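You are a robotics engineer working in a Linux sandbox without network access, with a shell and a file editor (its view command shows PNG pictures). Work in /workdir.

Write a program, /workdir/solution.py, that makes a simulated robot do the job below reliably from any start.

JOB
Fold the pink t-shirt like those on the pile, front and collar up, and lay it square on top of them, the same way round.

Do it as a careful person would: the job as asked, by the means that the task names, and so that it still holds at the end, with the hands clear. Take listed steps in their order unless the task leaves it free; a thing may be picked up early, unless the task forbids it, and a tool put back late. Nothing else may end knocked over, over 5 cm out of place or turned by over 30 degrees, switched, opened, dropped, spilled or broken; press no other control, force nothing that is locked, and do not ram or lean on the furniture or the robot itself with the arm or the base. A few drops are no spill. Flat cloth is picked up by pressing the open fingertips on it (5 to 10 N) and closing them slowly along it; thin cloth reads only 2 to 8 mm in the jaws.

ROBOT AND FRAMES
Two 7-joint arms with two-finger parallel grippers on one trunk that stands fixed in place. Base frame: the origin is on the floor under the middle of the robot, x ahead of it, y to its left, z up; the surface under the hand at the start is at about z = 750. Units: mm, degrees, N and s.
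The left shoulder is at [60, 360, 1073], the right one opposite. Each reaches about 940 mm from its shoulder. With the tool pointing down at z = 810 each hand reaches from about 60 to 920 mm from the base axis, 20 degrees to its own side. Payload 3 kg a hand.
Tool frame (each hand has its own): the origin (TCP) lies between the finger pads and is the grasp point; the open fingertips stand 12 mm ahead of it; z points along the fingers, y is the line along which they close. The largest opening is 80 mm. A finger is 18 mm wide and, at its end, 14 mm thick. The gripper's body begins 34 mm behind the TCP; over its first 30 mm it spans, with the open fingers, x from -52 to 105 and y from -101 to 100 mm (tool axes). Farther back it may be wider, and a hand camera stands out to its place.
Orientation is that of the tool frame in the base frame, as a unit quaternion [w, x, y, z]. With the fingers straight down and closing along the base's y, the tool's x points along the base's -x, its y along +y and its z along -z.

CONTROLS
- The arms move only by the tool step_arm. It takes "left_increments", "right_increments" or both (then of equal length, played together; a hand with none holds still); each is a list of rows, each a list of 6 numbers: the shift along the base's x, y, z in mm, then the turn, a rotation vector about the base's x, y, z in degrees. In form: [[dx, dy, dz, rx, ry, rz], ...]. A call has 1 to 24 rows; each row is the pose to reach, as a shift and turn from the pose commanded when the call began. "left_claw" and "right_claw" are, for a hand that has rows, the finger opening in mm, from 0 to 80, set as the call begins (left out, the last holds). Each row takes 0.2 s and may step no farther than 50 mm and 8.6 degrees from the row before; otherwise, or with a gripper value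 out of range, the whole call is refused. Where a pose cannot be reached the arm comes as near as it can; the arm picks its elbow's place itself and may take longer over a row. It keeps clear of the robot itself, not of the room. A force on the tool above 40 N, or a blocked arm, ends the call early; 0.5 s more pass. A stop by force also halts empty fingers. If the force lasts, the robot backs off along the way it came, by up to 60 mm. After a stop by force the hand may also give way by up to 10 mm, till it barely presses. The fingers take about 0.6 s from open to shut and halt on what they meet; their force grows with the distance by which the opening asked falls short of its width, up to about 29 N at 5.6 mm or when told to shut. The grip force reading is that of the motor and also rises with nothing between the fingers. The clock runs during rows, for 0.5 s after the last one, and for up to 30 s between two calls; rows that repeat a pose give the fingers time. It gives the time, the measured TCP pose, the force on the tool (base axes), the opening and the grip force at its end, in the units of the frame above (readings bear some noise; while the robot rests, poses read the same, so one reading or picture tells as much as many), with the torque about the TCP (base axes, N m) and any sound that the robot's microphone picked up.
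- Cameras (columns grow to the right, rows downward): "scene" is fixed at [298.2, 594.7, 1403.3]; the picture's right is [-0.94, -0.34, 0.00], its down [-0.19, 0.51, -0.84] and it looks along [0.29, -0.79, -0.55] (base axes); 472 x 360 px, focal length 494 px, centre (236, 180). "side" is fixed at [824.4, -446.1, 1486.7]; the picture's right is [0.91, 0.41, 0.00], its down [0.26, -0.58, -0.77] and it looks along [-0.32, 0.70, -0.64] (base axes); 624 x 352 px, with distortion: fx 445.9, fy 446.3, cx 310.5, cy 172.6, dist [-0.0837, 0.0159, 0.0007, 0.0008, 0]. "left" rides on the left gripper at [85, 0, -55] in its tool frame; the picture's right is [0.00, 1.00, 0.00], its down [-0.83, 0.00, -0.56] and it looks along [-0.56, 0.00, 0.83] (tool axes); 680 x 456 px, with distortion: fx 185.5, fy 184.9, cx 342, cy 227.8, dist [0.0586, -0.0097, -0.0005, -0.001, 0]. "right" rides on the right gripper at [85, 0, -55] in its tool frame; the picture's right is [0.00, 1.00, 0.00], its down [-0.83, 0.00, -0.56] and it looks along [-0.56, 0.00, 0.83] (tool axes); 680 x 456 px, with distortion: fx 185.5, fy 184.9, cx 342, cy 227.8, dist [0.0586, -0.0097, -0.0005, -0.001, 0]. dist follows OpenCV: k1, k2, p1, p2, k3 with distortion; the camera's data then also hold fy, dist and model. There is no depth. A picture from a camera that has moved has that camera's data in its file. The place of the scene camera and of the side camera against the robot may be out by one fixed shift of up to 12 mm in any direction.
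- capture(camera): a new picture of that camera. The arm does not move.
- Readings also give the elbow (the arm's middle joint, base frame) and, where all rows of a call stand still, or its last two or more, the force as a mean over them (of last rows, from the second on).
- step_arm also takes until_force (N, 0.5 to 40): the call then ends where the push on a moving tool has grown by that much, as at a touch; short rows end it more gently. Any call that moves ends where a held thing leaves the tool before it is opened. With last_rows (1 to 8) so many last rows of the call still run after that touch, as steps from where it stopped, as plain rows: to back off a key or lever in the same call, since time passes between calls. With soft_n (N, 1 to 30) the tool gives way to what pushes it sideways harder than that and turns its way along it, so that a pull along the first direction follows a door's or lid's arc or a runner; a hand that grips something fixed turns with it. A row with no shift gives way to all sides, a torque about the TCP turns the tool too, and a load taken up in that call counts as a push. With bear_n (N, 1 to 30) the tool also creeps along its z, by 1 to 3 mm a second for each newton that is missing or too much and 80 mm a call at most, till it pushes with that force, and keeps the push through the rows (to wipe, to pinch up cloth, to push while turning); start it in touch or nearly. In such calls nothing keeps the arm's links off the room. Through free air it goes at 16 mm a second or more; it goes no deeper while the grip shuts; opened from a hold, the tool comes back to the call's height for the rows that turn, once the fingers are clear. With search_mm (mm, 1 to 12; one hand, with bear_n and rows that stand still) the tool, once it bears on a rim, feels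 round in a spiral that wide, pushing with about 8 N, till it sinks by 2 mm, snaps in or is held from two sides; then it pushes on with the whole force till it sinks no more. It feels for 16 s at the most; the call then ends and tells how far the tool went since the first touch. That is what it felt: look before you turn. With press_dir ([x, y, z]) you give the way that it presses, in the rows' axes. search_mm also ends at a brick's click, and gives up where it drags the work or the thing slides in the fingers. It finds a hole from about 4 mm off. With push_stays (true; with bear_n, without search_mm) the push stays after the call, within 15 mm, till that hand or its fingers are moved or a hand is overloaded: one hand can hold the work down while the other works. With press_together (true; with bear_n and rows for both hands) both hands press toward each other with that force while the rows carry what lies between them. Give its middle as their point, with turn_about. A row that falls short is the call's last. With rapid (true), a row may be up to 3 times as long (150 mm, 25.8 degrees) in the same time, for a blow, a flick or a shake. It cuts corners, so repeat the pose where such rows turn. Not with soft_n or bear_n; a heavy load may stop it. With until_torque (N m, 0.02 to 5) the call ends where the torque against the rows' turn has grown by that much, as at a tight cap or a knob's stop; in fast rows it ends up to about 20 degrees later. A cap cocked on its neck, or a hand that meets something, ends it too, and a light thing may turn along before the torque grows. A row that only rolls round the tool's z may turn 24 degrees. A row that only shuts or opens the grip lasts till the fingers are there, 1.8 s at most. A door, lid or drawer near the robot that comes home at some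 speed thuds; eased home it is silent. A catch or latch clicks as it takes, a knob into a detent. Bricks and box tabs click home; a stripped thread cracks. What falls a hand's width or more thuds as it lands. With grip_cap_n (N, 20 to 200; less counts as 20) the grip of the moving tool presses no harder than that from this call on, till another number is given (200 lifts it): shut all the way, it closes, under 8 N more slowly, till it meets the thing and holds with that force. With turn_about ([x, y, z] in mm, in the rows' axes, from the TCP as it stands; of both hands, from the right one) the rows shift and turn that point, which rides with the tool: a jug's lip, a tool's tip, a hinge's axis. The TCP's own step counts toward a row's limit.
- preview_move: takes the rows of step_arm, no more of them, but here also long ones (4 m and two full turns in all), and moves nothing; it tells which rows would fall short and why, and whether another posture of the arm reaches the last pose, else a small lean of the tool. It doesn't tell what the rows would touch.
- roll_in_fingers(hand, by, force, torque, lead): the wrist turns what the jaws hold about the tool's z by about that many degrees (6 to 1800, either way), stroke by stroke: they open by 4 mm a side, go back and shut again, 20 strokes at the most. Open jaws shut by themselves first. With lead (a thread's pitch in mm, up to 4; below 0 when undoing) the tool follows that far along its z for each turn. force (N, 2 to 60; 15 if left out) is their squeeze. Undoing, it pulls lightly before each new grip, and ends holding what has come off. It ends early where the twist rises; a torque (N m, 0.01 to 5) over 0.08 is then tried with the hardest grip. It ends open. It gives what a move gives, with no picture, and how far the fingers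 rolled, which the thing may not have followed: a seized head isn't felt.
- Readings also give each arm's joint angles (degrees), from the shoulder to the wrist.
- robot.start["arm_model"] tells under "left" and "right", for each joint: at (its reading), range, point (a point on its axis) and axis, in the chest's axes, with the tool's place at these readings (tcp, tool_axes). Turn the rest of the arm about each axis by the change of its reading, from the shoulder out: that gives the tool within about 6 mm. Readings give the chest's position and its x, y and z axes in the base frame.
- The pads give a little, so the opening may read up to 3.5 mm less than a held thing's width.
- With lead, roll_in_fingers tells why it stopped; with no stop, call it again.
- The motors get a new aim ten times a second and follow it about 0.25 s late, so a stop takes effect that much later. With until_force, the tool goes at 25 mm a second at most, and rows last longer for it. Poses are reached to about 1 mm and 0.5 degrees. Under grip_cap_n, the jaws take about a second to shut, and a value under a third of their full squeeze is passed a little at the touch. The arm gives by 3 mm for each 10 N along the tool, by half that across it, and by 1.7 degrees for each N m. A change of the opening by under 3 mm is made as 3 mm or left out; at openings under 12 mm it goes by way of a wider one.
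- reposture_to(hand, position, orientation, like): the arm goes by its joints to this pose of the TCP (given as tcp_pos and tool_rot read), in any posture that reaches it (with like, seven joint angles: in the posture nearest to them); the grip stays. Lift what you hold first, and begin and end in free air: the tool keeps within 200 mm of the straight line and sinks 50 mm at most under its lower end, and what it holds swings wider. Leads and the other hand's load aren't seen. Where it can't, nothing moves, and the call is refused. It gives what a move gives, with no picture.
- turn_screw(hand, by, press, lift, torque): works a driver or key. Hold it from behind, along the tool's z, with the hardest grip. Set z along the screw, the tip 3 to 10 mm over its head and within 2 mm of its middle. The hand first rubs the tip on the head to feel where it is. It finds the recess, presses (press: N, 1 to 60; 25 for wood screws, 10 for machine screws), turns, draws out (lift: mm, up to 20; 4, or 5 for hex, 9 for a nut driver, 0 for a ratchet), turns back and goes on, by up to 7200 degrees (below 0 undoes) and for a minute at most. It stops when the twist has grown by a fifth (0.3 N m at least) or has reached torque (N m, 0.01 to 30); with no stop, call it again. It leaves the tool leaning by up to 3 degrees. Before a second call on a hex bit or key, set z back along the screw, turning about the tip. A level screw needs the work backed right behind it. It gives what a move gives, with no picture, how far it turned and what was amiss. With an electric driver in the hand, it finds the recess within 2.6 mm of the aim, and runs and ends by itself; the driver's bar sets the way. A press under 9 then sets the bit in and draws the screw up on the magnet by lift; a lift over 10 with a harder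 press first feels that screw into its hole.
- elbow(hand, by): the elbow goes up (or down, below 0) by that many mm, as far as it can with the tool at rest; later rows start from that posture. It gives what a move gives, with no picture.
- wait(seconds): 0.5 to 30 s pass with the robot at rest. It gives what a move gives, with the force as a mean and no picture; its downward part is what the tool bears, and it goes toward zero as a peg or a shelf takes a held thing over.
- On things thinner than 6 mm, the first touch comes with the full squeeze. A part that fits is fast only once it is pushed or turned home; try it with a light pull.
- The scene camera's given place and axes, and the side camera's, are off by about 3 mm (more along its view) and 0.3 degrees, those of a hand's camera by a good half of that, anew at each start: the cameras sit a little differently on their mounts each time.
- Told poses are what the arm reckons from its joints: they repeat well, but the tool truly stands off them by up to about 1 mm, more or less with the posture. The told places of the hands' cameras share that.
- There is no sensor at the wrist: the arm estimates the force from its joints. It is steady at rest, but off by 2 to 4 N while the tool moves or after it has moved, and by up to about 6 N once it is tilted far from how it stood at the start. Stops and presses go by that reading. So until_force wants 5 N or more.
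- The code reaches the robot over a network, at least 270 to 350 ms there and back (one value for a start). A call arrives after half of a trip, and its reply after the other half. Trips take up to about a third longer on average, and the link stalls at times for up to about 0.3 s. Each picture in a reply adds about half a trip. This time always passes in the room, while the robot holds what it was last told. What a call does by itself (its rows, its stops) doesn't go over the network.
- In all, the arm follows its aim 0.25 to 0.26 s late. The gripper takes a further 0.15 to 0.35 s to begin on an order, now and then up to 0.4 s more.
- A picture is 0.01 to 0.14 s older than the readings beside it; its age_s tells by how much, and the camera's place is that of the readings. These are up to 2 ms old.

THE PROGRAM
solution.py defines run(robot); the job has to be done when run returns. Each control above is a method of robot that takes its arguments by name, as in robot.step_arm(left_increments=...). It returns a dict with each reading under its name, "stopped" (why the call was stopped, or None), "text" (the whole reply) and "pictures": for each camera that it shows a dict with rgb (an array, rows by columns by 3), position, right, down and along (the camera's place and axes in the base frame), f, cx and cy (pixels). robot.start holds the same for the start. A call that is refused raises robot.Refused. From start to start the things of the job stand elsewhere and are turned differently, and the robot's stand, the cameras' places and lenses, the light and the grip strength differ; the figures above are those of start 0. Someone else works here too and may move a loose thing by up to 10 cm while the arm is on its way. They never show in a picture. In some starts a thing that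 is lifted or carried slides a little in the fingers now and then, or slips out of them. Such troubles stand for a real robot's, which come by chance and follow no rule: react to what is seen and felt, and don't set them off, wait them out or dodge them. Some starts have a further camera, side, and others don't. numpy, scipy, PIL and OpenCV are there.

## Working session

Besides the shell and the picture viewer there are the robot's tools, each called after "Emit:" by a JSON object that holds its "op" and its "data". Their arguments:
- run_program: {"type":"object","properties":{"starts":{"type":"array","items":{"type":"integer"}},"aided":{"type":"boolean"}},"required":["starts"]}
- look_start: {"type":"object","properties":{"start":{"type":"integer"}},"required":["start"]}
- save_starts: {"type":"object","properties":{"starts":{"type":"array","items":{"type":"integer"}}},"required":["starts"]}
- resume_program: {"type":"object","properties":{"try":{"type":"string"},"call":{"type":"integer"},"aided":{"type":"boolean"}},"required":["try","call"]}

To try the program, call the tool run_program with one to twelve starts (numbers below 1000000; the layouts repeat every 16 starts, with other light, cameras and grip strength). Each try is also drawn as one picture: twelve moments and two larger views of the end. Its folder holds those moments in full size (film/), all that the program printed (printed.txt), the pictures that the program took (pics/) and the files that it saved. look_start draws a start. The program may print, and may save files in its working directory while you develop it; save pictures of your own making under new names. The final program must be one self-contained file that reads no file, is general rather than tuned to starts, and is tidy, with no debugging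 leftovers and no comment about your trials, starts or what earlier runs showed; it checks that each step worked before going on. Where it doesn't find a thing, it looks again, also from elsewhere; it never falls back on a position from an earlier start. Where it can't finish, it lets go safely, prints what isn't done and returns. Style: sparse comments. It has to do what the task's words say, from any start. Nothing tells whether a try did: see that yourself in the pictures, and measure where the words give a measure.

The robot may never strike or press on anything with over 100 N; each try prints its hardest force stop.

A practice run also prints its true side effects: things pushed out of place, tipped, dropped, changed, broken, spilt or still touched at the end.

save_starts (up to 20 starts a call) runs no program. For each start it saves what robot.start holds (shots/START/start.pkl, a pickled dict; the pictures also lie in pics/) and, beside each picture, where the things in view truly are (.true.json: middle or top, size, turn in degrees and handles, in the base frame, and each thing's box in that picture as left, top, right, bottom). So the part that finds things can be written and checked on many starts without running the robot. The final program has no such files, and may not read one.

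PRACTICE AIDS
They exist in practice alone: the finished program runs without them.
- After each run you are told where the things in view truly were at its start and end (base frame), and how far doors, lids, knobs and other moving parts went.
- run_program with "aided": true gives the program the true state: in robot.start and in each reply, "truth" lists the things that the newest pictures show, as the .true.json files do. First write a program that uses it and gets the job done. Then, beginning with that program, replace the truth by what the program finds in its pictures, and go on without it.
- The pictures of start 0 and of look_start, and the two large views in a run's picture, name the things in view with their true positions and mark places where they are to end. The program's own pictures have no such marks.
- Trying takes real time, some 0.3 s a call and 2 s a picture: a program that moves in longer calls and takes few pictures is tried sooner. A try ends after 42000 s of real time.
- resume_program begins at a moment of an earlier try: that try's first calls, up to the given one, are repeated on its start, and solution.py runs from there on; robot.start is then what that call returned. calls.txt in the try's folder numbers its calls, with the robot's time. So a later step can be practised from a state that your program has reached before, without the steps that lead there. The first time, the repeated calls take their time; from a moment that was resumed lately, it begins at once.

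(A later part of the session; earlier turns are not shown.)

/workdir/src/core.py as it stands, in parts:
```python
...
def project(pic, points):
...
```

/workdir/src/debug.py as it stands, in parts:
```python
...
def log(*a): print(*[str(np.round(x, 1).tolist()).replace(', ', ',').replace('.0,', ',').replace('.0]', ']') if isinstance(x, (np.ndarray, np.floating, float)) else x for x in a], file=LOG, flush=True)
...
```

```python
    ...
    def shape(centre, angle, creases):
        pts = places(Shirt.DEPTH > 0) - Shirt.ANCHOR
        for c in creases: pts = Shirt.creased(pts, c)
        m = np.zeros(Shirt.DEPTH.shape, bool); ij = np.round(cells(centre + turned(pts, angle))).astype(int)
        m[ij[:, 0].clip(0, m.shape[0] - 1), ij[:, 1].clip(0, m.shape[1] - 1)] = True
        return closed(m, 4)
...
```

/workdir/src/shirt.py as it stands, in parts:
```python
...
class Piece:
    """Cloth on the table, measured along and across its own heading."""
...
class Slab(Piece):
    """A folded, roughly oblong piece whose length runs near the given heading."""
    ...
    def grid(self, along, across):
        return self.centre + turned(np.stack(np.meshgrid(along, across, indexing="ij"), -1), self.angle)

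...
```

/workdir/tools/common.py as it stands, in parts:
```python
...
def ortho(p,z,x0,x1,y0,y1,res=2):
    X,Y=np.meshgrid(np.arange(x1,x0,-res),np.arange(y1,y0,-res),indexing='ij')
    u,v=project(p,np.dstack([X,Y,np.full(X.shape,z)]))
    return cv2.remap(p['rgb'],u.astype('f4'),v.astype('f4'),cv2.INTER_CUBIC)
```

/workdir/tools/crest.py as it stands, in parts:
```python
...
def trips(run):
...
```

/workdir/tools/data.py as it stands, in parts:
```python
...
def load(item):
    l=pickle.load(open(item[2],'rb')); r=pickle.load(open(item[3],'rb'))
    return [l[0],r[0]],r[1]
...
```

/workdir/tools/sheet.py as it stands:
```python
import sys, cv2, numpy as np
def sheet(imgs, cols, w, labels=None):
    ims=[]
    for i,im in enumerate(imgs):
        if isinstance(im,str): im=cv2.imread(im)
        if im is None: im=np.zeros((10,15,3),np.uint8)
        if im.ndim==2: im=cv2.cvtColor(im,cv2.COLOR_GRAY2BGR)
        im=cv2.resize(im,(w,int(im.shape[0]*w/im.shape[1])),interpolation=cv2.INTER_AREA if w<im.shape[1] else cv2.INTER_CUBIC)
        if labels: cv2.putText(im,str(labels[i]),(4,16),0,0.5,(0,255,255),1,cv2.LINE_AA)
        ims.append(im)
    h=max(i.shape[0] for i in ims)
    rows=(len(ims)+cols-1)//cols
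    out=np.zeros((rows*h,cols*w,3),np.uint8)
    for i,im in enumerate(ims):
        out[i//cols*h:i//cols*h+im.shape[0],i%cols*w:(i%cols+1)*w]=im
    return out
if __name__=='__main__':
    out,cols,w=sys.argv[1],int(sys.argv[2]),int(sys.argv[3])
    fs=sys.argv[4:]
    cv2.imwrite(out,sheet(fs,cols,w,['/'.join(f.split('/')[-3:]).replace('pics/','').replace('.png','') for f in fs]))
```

```bash
cd /workdir; for f in seq top topz raw crest crest2 profile slips clear dry common; do echo "=== $f"; cat tools/$f.py; done
```

```text
=== seq
# seq.py RUN start: one line per look, with the step that led to it
import sys,re
for s in sys.argv[2:]:
    out=[];prev='';t=0
    for l in open('/workdir/runs/%s_start%s/log.txt'%(sys.argv[1],s)):
        m=re.match(r'#(\d+) (\S+) t=([\d.]+)',l)
        if m:
            t=float(m[3])
            if not m[2].startswith('look'): prev=m[2].split('<')[0]
            elif 'stroke' in m[2]: prev='stroke'
        m=re.match(r'#(\d+) cap right',l)
        if m: out.append('%s#%s@%d'%(prev[:7],m[1],t))
        if 'TRUNK' in l: out.append('(T%s)'%l.split()[2])
        if 'front' in l and 'True' in l: out.append('F')
        if 'MISHAP' in l: out.append('!!'+l[9:25])
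    print(s,*out)
=== top
import sys,pickle; sys.path.insert(0,'/workdir/tools')
from common import *; from sheet import sheet
def top(f,res=1.2,size=660,z=755,centre=None,marks=True):
    p,t=pickle.load(open(f,'rb'))
    if centre is None:
        sys.path.insert(0,'/workdir/src'); import core
        v=core.View(p); m=core.biggest(core.opened(v.pink,8)); P=core.places(m)
        centre=np.round((P.min(0)+P.max(0))/2,-1) if len(P) else np.array([600,-200])
    x0,x1,y0,y1=centre[0]-size/2,centre[0]+size/2,centre[1]-size/2,centre[1]+size/2
    im=ortho(p,z,x0,x1,y0,y1,res)[:,:,::-1].copy()
    im=np.clip(im*(150/np.percentile(im,85)),0,255).astype(np.uint8)
    px=lambda q:(int((y1-q[1])/res),int((x1-q[0])/res))
    for x in range(int(x0//100+1)*100,int(x1),100):
        cv2.putText(im,str(x),(0,px((x,0))[1]+4),0,0.35,(255,255,255),1)
        for y in range(int(y0//100+1)*100,int(y1),100): cv2.circle(im,px((x,y)),1,(255,255,255),-1)
    for y in range(int(y0//100+1)*100,int(y1),100): cv2.putText(im,str(y),(px((0,y))[0]-12,im.shape[0]-3),0,0.35,(255,255,255),1)
    if t and marks:
        for q,c in zip(t['own_corners']+[t['neck']],[(255,0,0),(255,255,0),(0,255,0),(0,255,255),(0,0,0)]): cv2.circle(im,px(q),3,c,1)
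    return im
if __name__=='__main__':
    cols,w=int(sys.argv[1]),int(sys.argv[2]); fs=sys.argv[3:]
    cv2.imwrite('/workdir/v/a.png',sheet([top(f,660/w) for f in fs],cols,w,[f.split('start')[-1][:-4] for f in fs]))
=== topz
# topz.py cols width size z files...
import sys; sys.path.insert(0,'/workdir/tools')
from top import *
cols,w,size,z=map(int,sys.argv[1:5]); fs=sys.argv[5:]
cv2.imwrite('/workdir/v/a.png',sheet([top(f,size/w,size,z) for f in fs],cols,w,[f.split('start')[-1][:-4] for f in fs]))
=== raw
# raw.py cols width crop files...: raw pictures; crop = x0,y0,x1,y1 as fractions for hand cameras
import sys,pickle; sys.path.insert(0,'/workdir/tools')
from common import *; from sheet import sheet
cols,w=int(sys.argv[1]),int(sys.argv[2]); c=[float(x) for x in sys.argv[3].split(',')]; fs=sys.argv[4:]; ims=[]
for f in fs:
    im=pickle.load(open(f,'rb'))[0]['rgb'][:,:,::-1]; H,W=im.shape[:2]
    if 'scene' not in f: im=im[int(c[1]*H):int(c[3]*H),int(c[0]*W):int(c[2]*W)]
    im=np.clip(im*(170/np.percentile(im,90)),0,255).astype(np.uint8)
    ims.append(cv2.resize(im,(w,int(w*.75)),interpolation=cv2.INTER_CUBIC))
cv2.imwrite('/workdir/v/a.png',sheet(ims,cols,w,[f.split('start')[-1][:-4] for f in fs]))
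=== crest
import sys,pickle,re,glob,numpy as np,cv2
sys.path.insert(0,'/workdir/tools'); from sheet import sheet
exec(''.join(open('/workdir/src/%s.py'%n).read() for n in('core','shirt')))
def trips(run):
    for d in sorted(glob.glob('/workdir/runs/%s_*'%run)):
        L=open(d+'/log.txt').read().split('\n')
        for i,l in enumerate(L):
            m=re.match(r'  PILE \[(\S+),(\S+)\] angle (\S+)',l)
            if m: P=[float(x) for x in m.groups()]
            m=re.match(r'#(\d+) view_from_above<flaws',l)
            if m:
                n=int(m[1]); fs=[glob.glob(d+'/cap%03d_*'%k) for k in (n+1,n+3,n+5)]
                if all(fs): yield d[-3:]+':%d'%(n+1),P,[pickle.load(open(f[0],'rb')) for f in fs]
if __name__=='__main__':
    ims=[];names=[]
    for name,P,caps in trips(sys.argv[1]):
        v=View(caps[0][0],54); s=Slab(biggest(closed(opened(v.pink,3),4)),P[2])
        zone=s.grid(np.arange(125,-125,-1.5),np.arange(115,-115,-1.5))
        H=relief([c[0] for c in caps[1:]],zone,np.arange(20.,140,3)); inside=sample(depth_inside(s.mask),zone)>4
        print(name,'true',caps[0][1]['top_z']-750,np.percentile(H[sample(depth_inside(s.mask),zone)>12],[50,80,90,97]))
        ims.append(cv2.applyColorMap(np.clip((H-40)*3.5,0,255).astype(np.uint8),cv2.COLORMAP_JET)*inside[...,None].astype(np.uint8)); names.append(name)
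    cv2.imwrite('/workdir/v/b.png',sheet(ims,8,190,names))
=== crest2
import sys; sys.path.insert(0,'/workdir/tools')
from crest import *
def relief2(pics, zone, heights):
    greys = [np.log(pic["rgb"].sum(axis=2, dtype=np.float32) + 12.0) for pic in pics]
    scores = []
    for height in heights:
        points = np.dstack([zone, np.full(zone.shape[:2], TABLE_Z + height)])
        agreement = 1.0
        for pic, grey in zip(pics, greys):
            flat = cv2.remap(grey, *project(pic, points), cv2.INTER_LINEAR)
            grain = cv2.GaussianBlur(flat, (0, 0), 1.0) - cv2.GaussianBlur(flat, (0, 0), 4.0)
            agreement = agreement * grain / np.sqrt(cv2.GaussianBlur(grain * grain, (0, 0), 4.0) + 1e-5)
        scores.append(cv2.GaussianBlur(agreement, (0, 0), 6.0))
    return heights[np.argmax(scores, axis=0)], np.max(scores,axis=0)
for name,P,caps in trips(sys.argv[1]):
    v=View(caps[0][0],54); s=Slab(biggest(closed(opened(v.pink,3),4)),P[2])
    zone=s.grid(*[np.arange(-half, half, 1.5) for half in s.size / 2 - 10])
    H,S=relief2([c[0] for c in caps[1:]],zone,np.arange(20.,140,3)); ins=sample(depth_inside(s.mask),zone)>12
    lower=np.arange(len(zone))[:,None]<0.6*len(zone)
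    print(name,'true',caps[0][1]['top_z']-750,'fur %.2f'%s.furrows(v),'LxW',s.size.round(),'S',np.percentile(S[ins],[10,50]).round(2),[np.percentile(H[ins&m],98) for m in (H<116,(H<116)&lower,S>0.35,S>0.5)], 'bad %.2f'%np.mean(H[ins]>=116))
=== profile
# profile.py RUN: half widths along the trunk after each side-fold step
import sys,re,glob,pickle
exec(''.join(open('/workdir/src/%s.py'%n).read() for n in('core','shirt')))
X=[-185,-140,-90,-40,10,60,110,150]
for d in sorted(glob.glob('/workdir/runs/%s_*'%sys.argv[1])):
    step=None; L=open(d+'/log.txt').read().split('\n')
    for l in L:
        m=re.match(r'  TRUNK err \S+ \[(\S+),(\S+)\] (\S+)',l)
        if m: P=Piece(); P.centre=np.array([float(m[1]),float(m[2])]); P.angle=float(m[3])
        m=re.match(r'  (sleeve|hemfold) (-?1)',l)
        if m: step=(m[1][:3],int(m[2]))
        m=re.match(r'#(\d+) cap right',l)
        if m and step:
            n=int(m[1]); vs=[View(pickle.load(open(f,'rb'))[0]) for f in (d+'/cap%03d_left.pkl'%(n-1),d+'/cap%03d_right.pkl'%n)]
            P.see(biggest(closed(opened(np.any([v.pink for v in vs],0)&~np.any([v.wood for v in vs],0),3),4)))
            def w(s):
                o=[]
                for x in X:
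                    try:o.append(int(s*P.side(s,x,8)))
                    except Mishap:o.append(0)
                return ' '.join('%3d'%v for v in o)
            print(d[-3:],'%3d'%n,step[0],'%2d'%step[1],w(step[1]),' | other',w(-step[1])); step=None
=== slips
import sys,re,glob; sys.path.insert(0,'/workdir/tools')
from top import *
exec(''.join(open('/workdir/src/%s.py'%n).read() for n in('core','shirt')))
rows=[]
for run in sys.argv[1:]:
  for d in sorted(glob.glob('/workdir/runs/%s_*'%run)):
    L=open(d+'/log.txt').read().split('\n'); grip={}; cap=None
    for i,l in enumerate(L):
        m=re.match(r'#(\d+) (\S+)',l)
        if not m: continue
        f=glob.glob(d+'/cap%03d_*.pkl'%int(m[1])) or ([] if m[2]=='cap' else glob.glob(d+'/cap%03d_*.pkl'%(int(m[1])-1)))
        if f: cap=f[0]
        hs={h:(eval(p),float(g)) for h,p,g in re.findall(r'([lr]) (\[[^\]]*\]) f\S+ g(\S+)',l)}
        if m[2].startswith('pinch'):
            for h in hs: grip[h]=(cap,hs[h][0],hs[h][1],m[2].split('<')[1])
        if m[2].startswith('stretch') and ('changed by' in l or 'the held' in l or 'the he' in l):
            nxt=L[i+1] if L[i+1].startswith('#') else l
            nh={h:float(g) for h,p,g in re.findall(r'([lr]) (\[[^\]]*\]) f\S+ g(\S+)',nxt)}
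            for h in 'lr':
                c,p,g,w=grip[h]; t=pickle.load(open(c,'rb'))[1]; C=np.array(t['own_corners'])[:,:2]; dd=np.linalg.norm(C-p[:2],axis=1)
                lost=min(hs[h][1],nh.get(h,9))<0.7
                rows.append((lost,d[-3:]+h,c,p,g,w,'HHSS'[dd.argmin()],dd.min(),np.linalg.norm(np.subtract(hs['l'][0],hs['r'][0]))))
for k in 'HS':
    print(k,'held',sorted((int(r[7])) for r in rows if r[6]==k and not r[0]))
for r in rows:
    if r[0]: print(r[1],r[4],r[5],r[6],int(r[7]),'span',int(r[8]))
ims=[];names=[]
for r in [r for r in rows if r[0]]+[r for r in rows if not r[0] and r[6]=='S'][:16]:
    im=top(r[2],200/230,200,centre=np.array(r[3][:2])); cv2.drawMarker(im,(115,115),(255,255,255),0,12,1); ims.append(im); names.append(('LOST ' if r[0] else '')+r[1]+' %.1f'%r[4])
cv2.imwrite('/workdir/v/a.png',sheet(ims[:24],8,230,names[:24]))
=== clear
import pickle,glob,re,sys,runpy,numpy as np
g=runpy.run_path('/workdir/src/core.py'); globals().update({k:v for k,v in g.items() if not k.startswith('__')})
D=[d for f in sorted(glob.glob('/workdir/runs/011*/probe.pkl')) for d in pickle.load(open(f,'rb'))]
def segs(hand,pos,rot,swing):
    S=SHOULDER[hand]; z=rot[:,2]; F=pos-207*z; arm=F-S; u=unit(arm-(arm@z)*z); W=F-88*u
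    d=np.linalg.norm(W-S); e=(W-S)/d; a=(326.6**2-392.8**2+d*d)/(2*d); h=np.sqrt(max(326.6**2-a*a,0))
    up=unit(np.array([0,0,1.])-e[2]*e); out=np.cross(up,e)*SIDE[hand]
    E=S+a*e+h*(np.cos(np.radians(swing))*up+np.sin(np.radians(swing))*out)
    return dict(fore=(E,W),wrist=(W,F),link=(F,pos-100*z),hand=(pos-65*z-70*rot[:,1],pos-65*z+70*rot[:,1]),cam=(pos-60*z,pos-60*z+80*rot[:,0]))
def dist(a,b):
    t=np.linspace(0,1,9)[:,None]; A=a[0]+t*(a[1]-a[0]); B=b[0]+t*(b[1]-b[0])
    return np.linalg.norm(A[:,None]-B[None],axis=2).min()
if __name__=='__main__':
    import collections
    print(len(D),D[0]['keys'].keys())
    print(collections.Counter(re.sub(r'[\d.]+','N',d['text'])[:110] for d in D).most_common(8))
    use=[d for d in D if 'in reach' in d['text'] or 'other arm' in d['text']]
    ok=np.array(['in reach' in d['text'] for d in use]); print(len(use),ok.mean())
    for swing in (0,15,30,45):
        X=[]
        for d in use:
            L,R=(segs(h,*d['pose'][h],swing) for h in HANDS)
            X.append([min(dist(L[a],R[b]),dist(L[b],R[a])) for a,b in [('fore','fore'),('fore','wrist'),('fore','link'),('wrist','wrist'),('hand','hand'),('hand','link'),('fore','hand')]])
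        X=np.array(X); m=X[:,:4].min(1)
        print(swing,[(t,int(((m>=t)&(m<t+15)).sum()),round(ok[(m>=t)&(m<t+15)].mean(),2)) for t in range(0,240,15) if ((m>=t)&(m<t+15)).any()])
=== dry
# dry run of solution.py against a fake robot that only checks the call format
import sys, runpy, numpy as np
sys.path.insert(0,'/workdir/tools')
from common import *
from scipy.spatial.transform import Rotation as Rot
class Fake:
    class Refused(Exception): pass
    def __init__(s,n):
        s.pile={0:(540,-415),12:(540,-415),1:(640,-415),2:(540,-664),3:(540,-664),5:(540,-714),6:(590,-614),7:(540,-614),9:(590,-664),10:(490,-614),11:(490,-614),14:(490,-614),13:(640,-614),15:(640,-664),4:(958,-53),8:(887,-124)}[n%16]; n%=16; s.start=start(n); s.start['truth']=list(truth(n).values()); s.st={k:v for k,v in s.start.items() if k not in('pictures',)}
    def step_arm(s,**a):
        k=3 if a.get('rapid') else 1; n=set()
        for h in('left','right'):
            if h+'_increments' not in a: assert h+'_claw' not in a; continue
            rows=np.array(a[h+'_increments']); assert 1<=len(rows)<=24; n.add(len(rows))
            P=np.vstack([np.zeros(6),rows])
            assert np.linalg.norm(np.diff(P[:,:3],axis=0),axis=1).max()<=50*k
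            Rr=Rot.from_rotvec(P[:,3:],degrees=True); assert np.degrees((Rr[1:]*Rr[:-1].inv()).magnitude()).max()<=8.6*k
            s.st[h+'_tcp_pos']=list(np.array(s.st[h+'_tcp_pos'])+rows[-1,:3])
            q=s.st[h+'_tool_rot']; q=(Rr[-1]*Rot.from_quat(q[1:]+q[:1])).as_quat(); s.st[h+'_tool_rot']=[q[3],q[0],q[1],q[2]]
            if h+'_claw' in a: s.st[h+'_finger_gap']=max(3,a[h+'_claw'])
        assert len(n)==1
        s.st['t']+=0.2*n.pop()+0.85
        return dict(s.st)
    def preview_move(s,**a): return {'text':'ok'}
    def capture(s,camera,**k):
        s.st['t']+=.5
        return dict(stopped=None,truth=s.start['truth'],pictures=s.start['pictures'])
if __name__=='__main__':
    import os
    for n in sys.argv[1:]: os.environ['START']=n; runpy.run_path('/workdir/solution.py')['run'](Fake(int(n)))
=== common
import json, pickle, glob, numpy as np, cv2
def load_pic(png):
    d=json.load(open(png.replace('.png','.json')))
    for k in ('position','right','down','along','dist'):
        if k in d: d[k]=np.array(d[k],float)
    d['rgb']=cv2.imread(png)[:,:,::-1].copy()
    return d
def start(s): return pickle.load(open(f'/workdir/shots/{s}/start.pkl','rb'))
def truth(s):
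    T={}
    for f in glob.glob(f'/workdir/shots/{s}/pics/*.true.json'):
        for t in json.load(open(f))['things']: T[t['name']]=t
    return T
def project(p,P):
    d=np.asarray(P,float)-p['position']
    z=d@p['along']; ok=z>1; z=np.where(ok,z,1)
    x=d@p['right']/z; y=d@p['down']/z
    r2=x*x+y*y
    if 'dist' in p:
        k1,k2,p1,p2,k3=p['dist']; g=1+r2*(k1+r2*(k2+r2*k3))
        x,y=x*g+2*p1*x*y+p2*(r2+2*x*x),y*g+p1*(r2+2*y*y)+2*p2*x*y
    ok&=r2<5.5
    return np.where(ok,p['cx']+p['f']*x,-99),np.where(ok,p['cy']+p.get('fy',p['f'])*y,-99)
def ortho(p,z,x0,x1,y0,y1,res=2):
    X,Y=np.meshgrid(np.arange(x1,x0,-res),np.arange(y1,y0,-res),indexing='ij')
    u,v=project(p,np.dstack([X,Y,np.full(X.shape,z)]))
    return cv2.remap(p['rgb'],u.astype('f4'),v.astype('f4'),cv2.INTER_CUBIC)
```

```bash
cd /workdir; for s in 160 161 162 165 166 168 169 173 175; do echo "== $s"; grep -E "VARIANT|MISHAP|FLAWS|crest|furrows|SLAB|^done|^cap|trouble|hemfold" runs/021_start$s/log.txt | cut -c1-150; done
```

```text
== 160
VARIANT 8 30 0.3 90 (0,)
  hemfold 1 [768.6,-101.7] [768.6,-101.7] [763.7,-53]
  SLAB [568.6,-11.6] angle 181.7 LxW 422.4 176.1 over 14.8 fill 98.6
  SLAB [469.9,-13.9] angle 178.4 LxW 219.3 174.1 over 5.4 fill 94.4
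  SLAB [550.4,-415.2] angle 7.1 LxW 214.3 181.4 over 6.9 fill 92.7
  furrows 24.8
  crest 98.0
  FLAWS ['it is not smooth']
  SLAB [535.3,-413.7] angle 7.8 LxW 224.0 187.6 over 6.2 fill 93.5
  furrows 17.9
  crest 80.0
  FLAWS []
done
== 161
VARIANT 18 35 0.3 90 (0,)
  MISHAP the cloth slipped out
  MISHAP the cloth slipped out
  hemfold 1 [799.9,-108.8] [799.9,-108.8] [821.6,-47.2]
  SLAB [625.2,-8.2] angle 185.4 LxW 431.2 178.9 over 7.6 fill 98.1
  SLAB [521.2,-17.6] angle 187.0 LxW 223.7 184.4 over 3.5 fill 93.4
  SLAB [647.9,-414.9] angle 2.6 LxW 220.1 174.1 over 9.8 fill 94.3
  furrows 24.3
  crest 101.0
  FLAWS ['it is not smooth']
  SLAB [637.8,-414.3] angle 3.2 LxW 221.0 182.2 over 5.3 fill 94.6
  furrows 7.5
  crest 107.0
  FLAWS ['it is not smooth']
cap
== 162
VARIANT 13 15 0.2 90 (35, -35)
  MISHAP the cloth slipped out
  SLAB [566.8,-189.7] angle 203.6 LxW 420.9 186.2 over 17.6 fill 101.4
  SLAB [480.8,-229.5] angle 202.6 LxW 207.4 188.5 over 8.1 fill 99.6
  SLAB [533,-676.8] angle -7.7 LxW 219.0 176.8 over 10.2 fill 95.3
  furrows 8.2
  crest 92.0
  FLAWS ['it is not square on the pile']
  SLAB [531.9,-677.4] angle -7.1 LxW 220.3 181.4 over 8.8 fill 94.4
  furrows 7.3
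  crest 80.0
  FLAWS ['it is not square on the pile']
cap
== 165
VARIANT 8 30 0.3 0 (35, -35)
  hemfold -1 [705.7,-59.3] [705.7,-59.3] [724.3,-107.4]
  SLAB [568.7,-236.4] angle 204.8 LxW 417.5 171.7 over 17.1 fill 99.1
  SLAB [479.3,-276] angle 204.2 LxW 216.1 182.8 over 4.0 fill 94.7
  SLAB [539,-707.2] angle -2.5 LxW 208.8 182.1 over 7.6 fill 91.4
  furrows 33.2
  crest 101.0
  FLAWS ['it is not smooth', 'its front is not up']
  SLAB [499.8,-718.3] angle 1.0 LxW 219.0 210.0 over 10.6 fill 90.2
  furrows 6.7
  crest 74.0
  FLAWS ["its size differs from the pile's", 'it is not square on the pile']
  MISHAP its size differs from the pile's and it is not square on the pile
cap
== 166
VARIANT 18 35 0.3 90 (0,)
  hemfold 1 [804.1,-172.7] [804.1,-172.7] [804.9,-122.3]
  SLAB [596.6,-137.7] angle 199.2 LxW 430.5 180.0 over 7.8 fill 99.7
  SLAB [500.8,-165.9] angle 197.7 LxW 213.5 181.4 over 6.0 fill 96.7
  SLAB [581.2,-623.9] angle 0.6 LxW 220.6 186.0 over 4.1 fill 96.3
  furrows 11.7
  crest 86.0
  FLAWS []
  SLAB [578.3,-623.6] angle 1.6 LxW 219.9 186.1 over 5.5 fill 97.0
  furrows 10.6
  crest 83.0
  FLAWS []
done
== 168
VARIANT 13 15 0.2 0 (35, -35)
  SLAB [587.4,236] angle 149.0 LxW 420.1 163.8 over 19.0 fill 102.9
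  SLAB [506,286] angle 149.5 LxW 209.9 170.6 over 9.4 fill 97.0
  SLAB [721,21] angle 54.5 LxW 229.8 177.8 over 8.1 fill 92.1
  furrows 16.3
  crest 104.0
  FLAWS ['it is not square on the pile', 'it is not smooth']
  SLAB [719,18.1] angle 54.8 LxW 233.2 177.4 over 9.3 fill 92.9
  furrows 15.2
  crest 98.0
  FLAWS ['it is not square on the pile', 'it is not smooth']
cap
== 169
VARIANT 13 15 0.2 90 (0,)
  SLAB [586.3,-176.6] angle 202.4 LxW 421.8 182.3 over 21.3 fill 103.1
  SLAB [497,-214.1] angle 202.8 LxW 205.5 190.9 over 8.4 fill 97.9
  SLAB [582.5,-666.2] angle 3.5 LxW 220.2 185.3 over 8.4 fill 95.2
  furrows 12.7
  crest 92.0
  FLAWS []
  SLAB [576,-666.6] angle 4.2 LxW 218.7 189.6 over 5.1 fill 95.8
  furrows 11.4
  crest 80.0
  FLAWS []
done
== 173
VARIANT 18 35 0.3 0 (35, -35)
  SLAB [603,-103.6] angle 194.3 LxW 423.6 169.7 over 15.8 fill 101.3
  SLAB [506.2,-130.6] angle 191.9 LxW 212.2 173.9 over 15.0 fill 97.2
  SLAB [634,-615.7] angle 0.0 LxW 214.0 168.0 over 8.3 fill 97.6
  furrows 11.2
  crest 104.0
  FLAWS ['it is not smooth']
  SLAB [629.2,-616.8] angle 0.5 LxW 216.4 172.0 over 4.6 fill 97.2
  furrows 6.2
  crest 101.0
  FLAWS ['it is not smooth']
cap
== 175
VARIANT 13 15 0.2 90 (0,)
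  SLAB [618.3,-168.3] angle 204.2 LxW 424.7 182.4 over 16.9 fill 102.1
  SLAB [524.8,-208.5] angle 206.0 LxW 209.9 190.7 over 7.5 fill 98.6
  SLAB [636.3,-669.7] angle -0.6 LxW 218.3 186.0 over 6.4 fill 95.5
  furrows 9.6
  crest 86.0
  FLAWS []
  SLAB [634.8,-669.7] angle -0.6 LxW 219.4 186.0 over 6.3 fill 96.0
  furrows 7.0
  crest 80.0
  FLAWS []
done
```

```bash
cd /workdir; python tools/profile.py 021; python tools/crest2.py 021; python tools/crest.py 021 >/dev/null; python tools/seq.py 021 160 161 162 164 165 166 167 168 169 170 173 175
```

```text
160  55 sle  1 117 113 108 100  96  94  95  93  | other 155 156 153 151 149 194 223 176
160  61 hem  1  83  91  98 100  96  96  95  93  | other 154 154 153 151 147 194 223 173
160  67 sle -1  92  90  86  81  79  81  83  84  | other  81  90  96  96  92  87  83  75
161  81 sle -1  92  93  89  87  88  86  88  91  | other 155 156 154 154 153 173 193 195
161  87 sle  1 129 114 106 100  91  89  97 102  | other  92  93  89  83  82  75  70  67
161  93 hem  1  79  86  92  98  99  99 101 104  | other 100  97  89  79  76  70  68  65
162  63 sle -1 110 107 102  97  92  89  87  83  | other 157 156 156 155 154 203 232 171
162  69 sle  1  96  96  95  93  91  91  96  94  | other 107 106 101  94  90  85  82  77
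165  45 sle -1 117 110 103  97  91  87  84  83  | other 155 154 153 152 150 201 229 171
165  52 hem -1  69  84  94  95  93  89  85  83  | other 150 149 149 149 148 202 226 167
165  58 sle  1  93  91  90  88  85  85  85  85  | other  66  80  91  91  87  82  75  70
166  44 sle  1 115 108  98  88  89  90  92  92  | other 149 150 152 154 157 215 245 205
166  50 hem  1  84  89  92  93  93  94  96  96  | other 154 152 153 154 157 215 244 203
166  56 sle -1  94  92  91  89  88  87  90  90  | other  81  88  89  89  88  88  88  87
168  55 sle  1 102 101  96  94  92  92  92  92  | other 156 152 151 148 145 189 215 183
168  61 sle -1  85  81  80  78  73  78  83  84  | other 101 100  94  90  84  81  75  70
169  63 sle  1 108 101  93  86  87  88  91  93  | other 151 146 146 147 150 213 244 194
169  69 sle -1 102 102  99  96  94  92  93  93  | other 108 101  94  86  86  83  83  83
173  55 sle  1  88  87  85  83  82  81  81  78  | other 151 151 152 153 154 215 234 193
173  61 sle -1  93  90  91  90  87  91  94  98  | other  84  83  81  80  77  76  72  68
175  44 sle  1 101  99  96  94  92  89  89  86  | other 148 148 149 151 154 212 243 203
175  50 sle -1 112 108 103  96  92  88  91  91  | other 100  97  93  88  86  82  79  75
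160:82 true 111.0 fur 0.25 LxW [214. 181.] S [0.45 0.65] [np.float64(98.0), np.float64(98.0), np.float64(128.0), np.float64(128.0)] bad 0.03
160:89 true 84.0 fur 0.18 LxW [224. 188.] S [0.52 0.7 ] [np.float64(80.0), np.float64(80.0), np.float64(137.0), np.float64(137.0)] bad 0.05
161:111 true 101.0 fur 0.24 LxW [220. 174.] S [0.49 0.63] [np.float64(101.0), np.float64(101.0), np.float64(137.0), np.float64(134.0)] bad 0.04
161:118 true 82.0 fur 0.07 LxW [221. 182.] S [0.52 0.66] [np.float64(107.0), np.float64(80.0), np.float64(119.0), np.float64(113.0)] bad 0.02
162:86 true 97.0 fur 0.08 LxW [219. 177.] S [0.58 0.72] [np.float64(92.0), np.float64(92.0), np.float64(92.0), np.float64(92.0)] bad 0.00
162:93 true 83.0 fur 0.07 LxW [220. 181.] S [0.58 0.73] [np.float64(80.0), np.float64(77.0), np.float64(80.0), np.float64(77.0)] bad 0.00
165:75 true 120.0 fur 0.33 LxW [209. 182.] S [0.42 0.63] [np.float64(101.0), np.float64(101.0), np.float64(110.0), np.float64(101.0)] bad 0.02
165:82 true 78.0 fur 0.07 LxW [219. 210.] S [0.52 0.69] [np.float64(74.0), np.float64(74.0), np.float64(74.0), np.float64(74.0)] bad 0.01
166:72 true 90.0 fur 0.12 LxW [221. 186.] S [0.59 0.74] [np.float64(86.0), np.float64(86.0), np.float64(116.0), np.float64(116.0)] bad 0.02
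166:79 true 85.0 fur 0.11 LxW [220. 186.] S [0.58 0.75] [np.float64(83.0), np.float64(83.0), np.float64(131.0), np.float64(134.0)] bad 0.04
168:83 true 101.0 fur 0.16 LxW [230. 178.] S [0.48 0.63] [np.float64(104.0), np.float64(104.0), np.float64(110.0), np.float64(107.0)] bad 0.02
168:91 true 93.0 fur 0.15 LxW [233. 177.] S [0.52 0.69] [np.float64(98.0), np.float64(101.0), np.float64(110.0), np.float64(107.0)] bad 0.01
169:84 true 93.0 fur 0.13 LxW [220. 185.] S [0.53 0.67] [np.float64(92.0), np.float64(92.0), np.float64(92.0), np.float64(92.0)] bad 0.01
169:91 true 83.0 fur 0.11 LxW [219. 190.] S [0.6  0.74] [np.float64(80.0), np.float64(80.0), np.float64(113.0), np.float64(113.0)] bad 0.02
173:79 true 96.0 fur 0.11 LxW [214. 168.] S [0.57 0.71] [np.float64(104.0), np.float64(104.0), np.float64(126.08000000000175), np.float64(128.0)] bad 0.03
173:86 true 80.0 fur 0.06 LxW [216. 172.] S [0.57 0.74] [np.float64(101.0), np.float64(77.0), np.float64(128.0), np.float64(131.0)] bad 0.03
175:67 true 91.0 fur 0.10 LxW [218. 186.] S [0.55 0.71] [np.float64(86.0), np.float64(86.0), np.float64(86.0), np.float64(86.0)] bad 0.00
175:74 true 85.0 fur 0.07 LxW [219. 186.] S [0.55 0.71] [np.float64(80.0), np.float64(80.0), np.float64(80.0), np.float64(80.0)] bad 0.01
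160 #3@2 view_fr#5@6 (T13.9) take_lo#10@24 stretch#23@64 (T22.5) stretch#33@90 (T26.1) stretch#42@115 (T8.3) lay_by_#49@134 (T3.3) fold#55@146 fold#61@158 fold#67@171 fold#73@189 view_fr#75@193 view_fr#82@216 flaws#84@218 flaws#86@220 F view_fr#89@226 flaws#91@228 flaws#93@230 F
161 #3@2 view_fr#5@6 (T12.4) take_lo#9@20 !!the cloth slippe stretch#29@80 (T15.2) !!the cloth slippe set_dow#40@109 (T14.2) take_lo#45@127 stretch#58@169 (T27.8) stretch#68@194 (T11.3) lay_by_#75@216 (T1.8) fold#81@228 fold#87@243 fold#93@259 fold#102@277 view_fr#104@288 view_fr#111@308 flaws#113@310 flaws#115@312 F view_fr#118@318 flaws#120@319 flaws#122@322 F
162 #3@2 view_fr#5@6 (T14.2) take_lo#14@35 !!the cloth slippe take_lo#20@58 stretch#29@81 (T21.3) stretch#39@107 (T14.6) stretch#48@127 (T8.4) lay_by_#56@147 (T2.7) fold#63@161 fold#69@177 fold#76@193 view_fr#78@196 view_fr#86@217 flaws#88@219 flaws#90@221 F view_fr#93@230 flaws#95@231 flaws#97@234 F
164 #3@3 view_fr#5@6 (T13.8) take_lo#9@22 stretch#23@61 (T21.2) !!the cloth slippe take_lo#31@89 stretch#39@111 (T27.0) stretch#47@135 (T39.3) take_lo#51@152 stretch#64@193 (T28.6) take_lo#69@207 stretch#82@249 (T21.3) !!the cloth slippe take_lo#89@275 stretch#98@298 (T30.6)
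165 #3@2 view_fr#5@5 (T14.2) take_lo#15@39 stretch#23@57 (T12.7) stretch#32@83 (T5.3) lay_by_#39@105 (T2.5) fold#45@118 fold#52@139 fold#58@152 fold#65@172 view_fr#67@175 view_fr#75@196 flaws#77@198 flaws#79@200 view_fr#82@208 flaws#84@211 flaws#86@212 F !!its size differs (T8.1) take_lo#98@254 stretch#106@276 (T28.7) take_lo#116@309
166 #3@2 view_fr#5@5 (T13.9) take_lo#14@35 stretch#22@58 (T24.0) stretch#31@81 (T7.6) lay_by_#38@101 (T3.2) fold#44@115 fold#50@130 fold#56@143 fold#63@166 view_fr#65@169 view_fr#72@190 flaws#74@192 flaws#76@194 F view_fr#79@199 flaws#81@201 flaws#83@203 F
167 #3@2 view_fr#5@6 (T12.8) !!stopped in row 9 !!an arm fell shor set_dow#16@27 (T14.2) take_lo#21@46 !!stopped in row 9 set_dow#32@71 (T16.1) take_lo#38@87 put_dow#42@95 (T14.5) !!an arm fell shor !!an arm fell shor set_dow#56@125 (T17.9) take_lo#64@144 put_dow#68@153 (T10.3) !!stopped in row 9 !!stopped in row 4 set_dow#79@173 (T19.7) take_lo#87@196 !!an arm fell shor set_dow#95@207 set_dow#99@210 set_dow#102@218 set_dow#105@222
168 #3@2 view_fr#5@6 (T14.5) take_lo#9@19 stretch#22@60 (T22.2) stretch#32@86 (T22.6) stretch#42@109 (T13.1) lay_by_#49@132 (T3.4) fold#55@146 fold#61@159 fold#67@177 view_fr#69@179 view_fr#78@205 F F
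169 #3@1 view_fr#5@5 (T12.5) take_lo#14@38 stretch#22@61 (T33.1) take_lo#34@93 stretch#42@115 (T27.3) stretch#50@138 (T9.3) lay_by_#57@162 (T3.0) fold#63@179 fold#69@193 fold#75@211 view_fr#77@215 view_fr#84@236 flaws#86@239 flaws#88@240 F view_fr#91@246 flaws#93@247 flaws#95@249 F
170 #3@1 view_fr#5@4 (T12.5) !!stopped in row 8 !!stopped in row 3 set_dow#16@25 (T13.1) !!stopped in row 8 set_dow#26@46 (T11.1) !!stopped in row 8 set_dow#37@69 (T16.0) !!stopped in row 8 set_dow#47@88 (T14.7) take_lo#54@105 !!stopped in row 8
173 #3@2 view_fr#5@5 (T12.8) take_lo#14@38 stretch#23@62 (T19.8) stretch#33@87 (T16.9) stretch#42@113 (T11.1) lay_by_#49@135 (T2.8) fold#55@149 fold#61@165 fold#68@180 view_fr#70@183 view_fr#79@206 flaws#81@209 flaws#83@210 F view_fr#86@218 flaws#88@220 flaws#90@222 F
175 #3@2 view_fr#5@5 (T12.8) take_lo#13@31 stretch#22@51 (T19.5) stretch#31@75 (T10.4) lay_by_#38@96 (T4.1) fold#44@107 fold#50@122 fold#57@145 view_fr#59@148 view_fr#67@170 flaws#69@172 flaws#71@174 F view_fr#74@180 flaws#76@182 flaws#78@183 F
```

```bash
cd /workdir; cat > tools/stacks.py <<'E'
# stacks.py RUN: the top view of each inspection on the pile
import sys; sys.path.insert(0,'/workdir/tools')
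from crest import trips, sheet, np, cv2
from common import ortho
ims=[];names=[]
for run in sys.argv[1:]:
  for name,P,caps in trips(run):
    p=caps[0][0]; s=150
    im=ortho(p,800,P[0]-s,P[0]+s,P[1]-s,P[1]+s,2*s/300)[:,:,::-1].copy()
    im=np.clip(im*(170/np.percentile(im,85)),0,255).astype(np.uint8)
    ims.append(im); names.append(name+' z%d'%(caps[0][1]['top_z']-750) if caps[0][1] else name)
cv2.imwrite('/workdir/v/a.png',sheet(ims,6,300,names))
E
python tools/stacks.py 021
```

```text
(no output)
```

View /workdir/v/a.png

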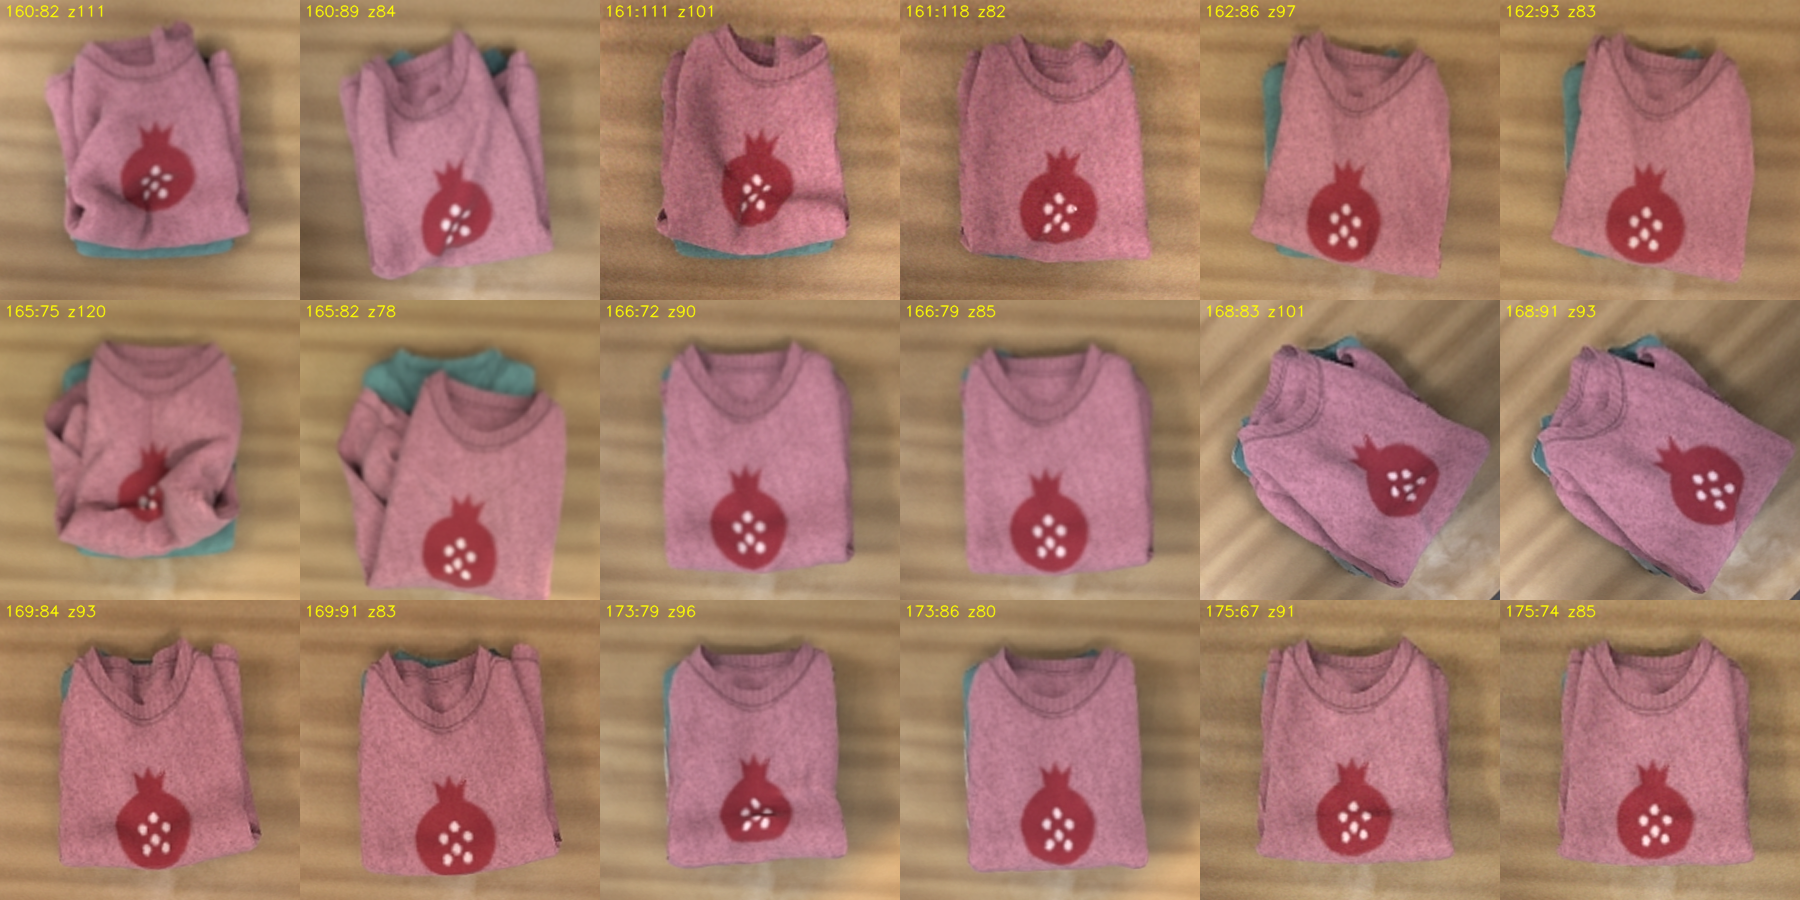

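```bash
cd /workdir; cat > tools/packets.py <<'E'
# packets.py RUN: strip and packet, turned upright
import sys,re,glob,pickle; sys.path.insert(0,'/workdir/tools')
from sheet import sheet
exec(''.join(open('/workdir/src/%s.py'%n).read() for n in('core','shirt')))
A=[];B=[];na=[]
for d in sorted(glob.glob('/workdir/runs/%s_*'%sys.argv[1])):
    got=[]
    for l in open(d+'/log.txt'):
        m=re.match(r'#(\d+) cap right',l)
        if m: n=int(m[1])
        m=re.match(r'  SLAB \[(\S+),(\S+)\] angle (\S+) LxW (\S+)',l)
        if m:
            v=[float(x) for x in m.groups()]
            if v[3]>300: got=[(n,v)]
            elif len(got)==1:
                got.append((n,v)); col=[]
                for (k,v),L in zip(got,(235,130)):
                    P=Piece(); P.centre=np.array(v[:2]); P.angle=v[2]
                    g=Slab.grid(P,np.arange(L,-L,-1.2),np.arange(125,-125,-1.2))
                    ims=[]
                    for f in (d+'/cap%03d_left.pkl'%(k-1),d+'/cap%03d_right.pkl'%k):
                        p=pickle.load(open(f,'rb'))[0]; ims.append((np.linalg.norm(p['position'][:2]-P.centre),p))
                    p=min(ims,key=lambda t:t[0])[1]
                    im=cv2.remap(p['rgb'],*project(p,np.dstack([g,np.full(g.shape[:2],762.)])),cv2.INTER_CUBIC)[:,:,::-1]
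                    col.append(np.clip(im*(170/np.percentile(im,85)),0,255).astype(np.uint8))
                A.append(np.vstack(col)); na.append(d[-3:])
cv2.imwrite('/workdir/v/a.png',sheet(A,min(len(A),9),209,na))
E
python tools/packets.py 021; python - <<'E'
import pickle,glob
for s,n in ((160,89),(161,118),(162,93),(166,79),(168,91),(169,91),(173,86),(175,74)):
    t=pickle.load(open(glob.glob('/workdir/runs/021_start%d/cap%03d_*'%(s,n))[0],'rb'))[1]
    print(s,{k:v for k,v in t.items() if k not in('name','box')})
E
```

```text
160 {'centre': [518.0, -409.0, 806.0], 'corners': [[418.0, -345.0, 811.0], [446.0, -512.0, 819.0], [635.0, -489.0, 804.0], [613.0, -305.0, 803.0]], 'top_z': 834.0, 'own_corners': [[612.0, -329.0, 803.0], [636.0, -477.0, 807.0], [545.0, -368.0, 813.0], [540.0, -455.0, 806.0]], 'lies_open': 0.27, 'neck': [637.0, -383.0, 793.0]}
161 {'centre': [629.0, -415.0, 807.0], 'corners': [[553.0, -326.0, 809.0], [537.0, -508.0, 821.0], [746.0, -482.0, 799.0], [741.0, -331.0, 799.0]], 'top_z': 832.0, 'own_corners': [[744.0, -341.0, 796.0], [723.0, -462.0, 799.0], [633.0, -372.0, 816.0], [658.0, -444.0, 816.0]], 'lies_open': 0.27, 'neck': [744.0, -434.0, 793.0]}
162 {'centre': [520.0, -673.0, 807.0], 'corners': [[416.0, -747.0, 822.0], [626.0, -745.0, 819.0], [658.0, -605.0, 793.0], [459.0, -568.0, 814.0]], 'top_z': 833.0, 'own_corners': [[658.0, -615.0, 799.0], [596.0, -711.0, 803.0], [514.0, -641.0, 805.0], [518.0, -740.0, 810.0]], 'lies_open': 0.26, 'neck': [638.0, -682.0, 793.0]}
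166 {'centre': [565.0, -622.0, 805.0], 'corners': [[476.0, -537.0, 817.0], [481.0, -710.0, 808.0], [665.0, -701.0, 793.0], [680.0, -539.0, 805.0]], 'top_z': 835.0, 'own_corners': [[663.0, -570.0, 793.0], [664.0, -673.0, 793.0], [566.0, -583.0, 813.0], [574.0, -669.0, 806.0]], 'lies_open': 0.27, 'neck': [685.0, -608.0, 793.0]}
168 {'centre': [705.0, 9.0, 807.0], 'corners': [[592.0, -19.0, 824.0], [725.0, -110.0, 802.0], [832.0, 91.0, 794.0], [742.0, 137.0, 794.0]], 'top_z': 843.0, 'own_corners': [[695.0, 92.0, 802.0], [817.0, 23.0, 799.0], [706.0, 53.0, 808.0], [749.0, 8.0, 800.0]], 'lies_open': 0.26, 'neck': [789.0, 106.0, 793.0]}
169 {'centre': [565.0, -666.0, 806.0], 'corners': [[476.0, -578.0, 806.0], [492.0, -766.0, 814.0], [690.0, -752.0, 801.0], [671.0, -589.0, 823.0]], 'top_z': 833.0, 'own_corners': [[662.0, -618.0, 799.0], [694.0, -727.0, 800.0], [553.0, -643.0, 808.0], [568.0, -720.0, 797.0]], 'lies_open': 0.27, 'neck': [677.0, -649.0, 793.0]}
173 {'centre': [618.0, -618.0, 807.0], 'corners': [[528.0, -533.0, 805.0], [533.0, -707.0, 821.0], [738.0, -687.0, 809.0], [724.0, -544.0, 801.0]], 'top_z': 830.0, 'own_corners': [[707.0, -565.0, 803.0], [704.0, -661.0, 797.0], [629.0, -589.0, 811.0], [633.0, -668.0, 811.0]], 'lies_open': 0.25, 'neck': [735.0, -620.0, 793.0]}
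175 {'centre': [621.0, -669.0, 806.0], 'corners': [[540.0, -576.0, 815.0], [539.0, -761.0, 816.0], [730.0, -750.0, 799.0], [743.0, -585.0, 800.0]], 'top_z': 835.0, 'own_corners': [[737.0, -600.0, 796.0], [732.0, -734.0, 793.0], [618.0, -632.0, 801.0], [625.0, -721.0, 801.0]], 'lies_open': 0.28, 'neck': [737.0, -669.0, 793.0]}
```

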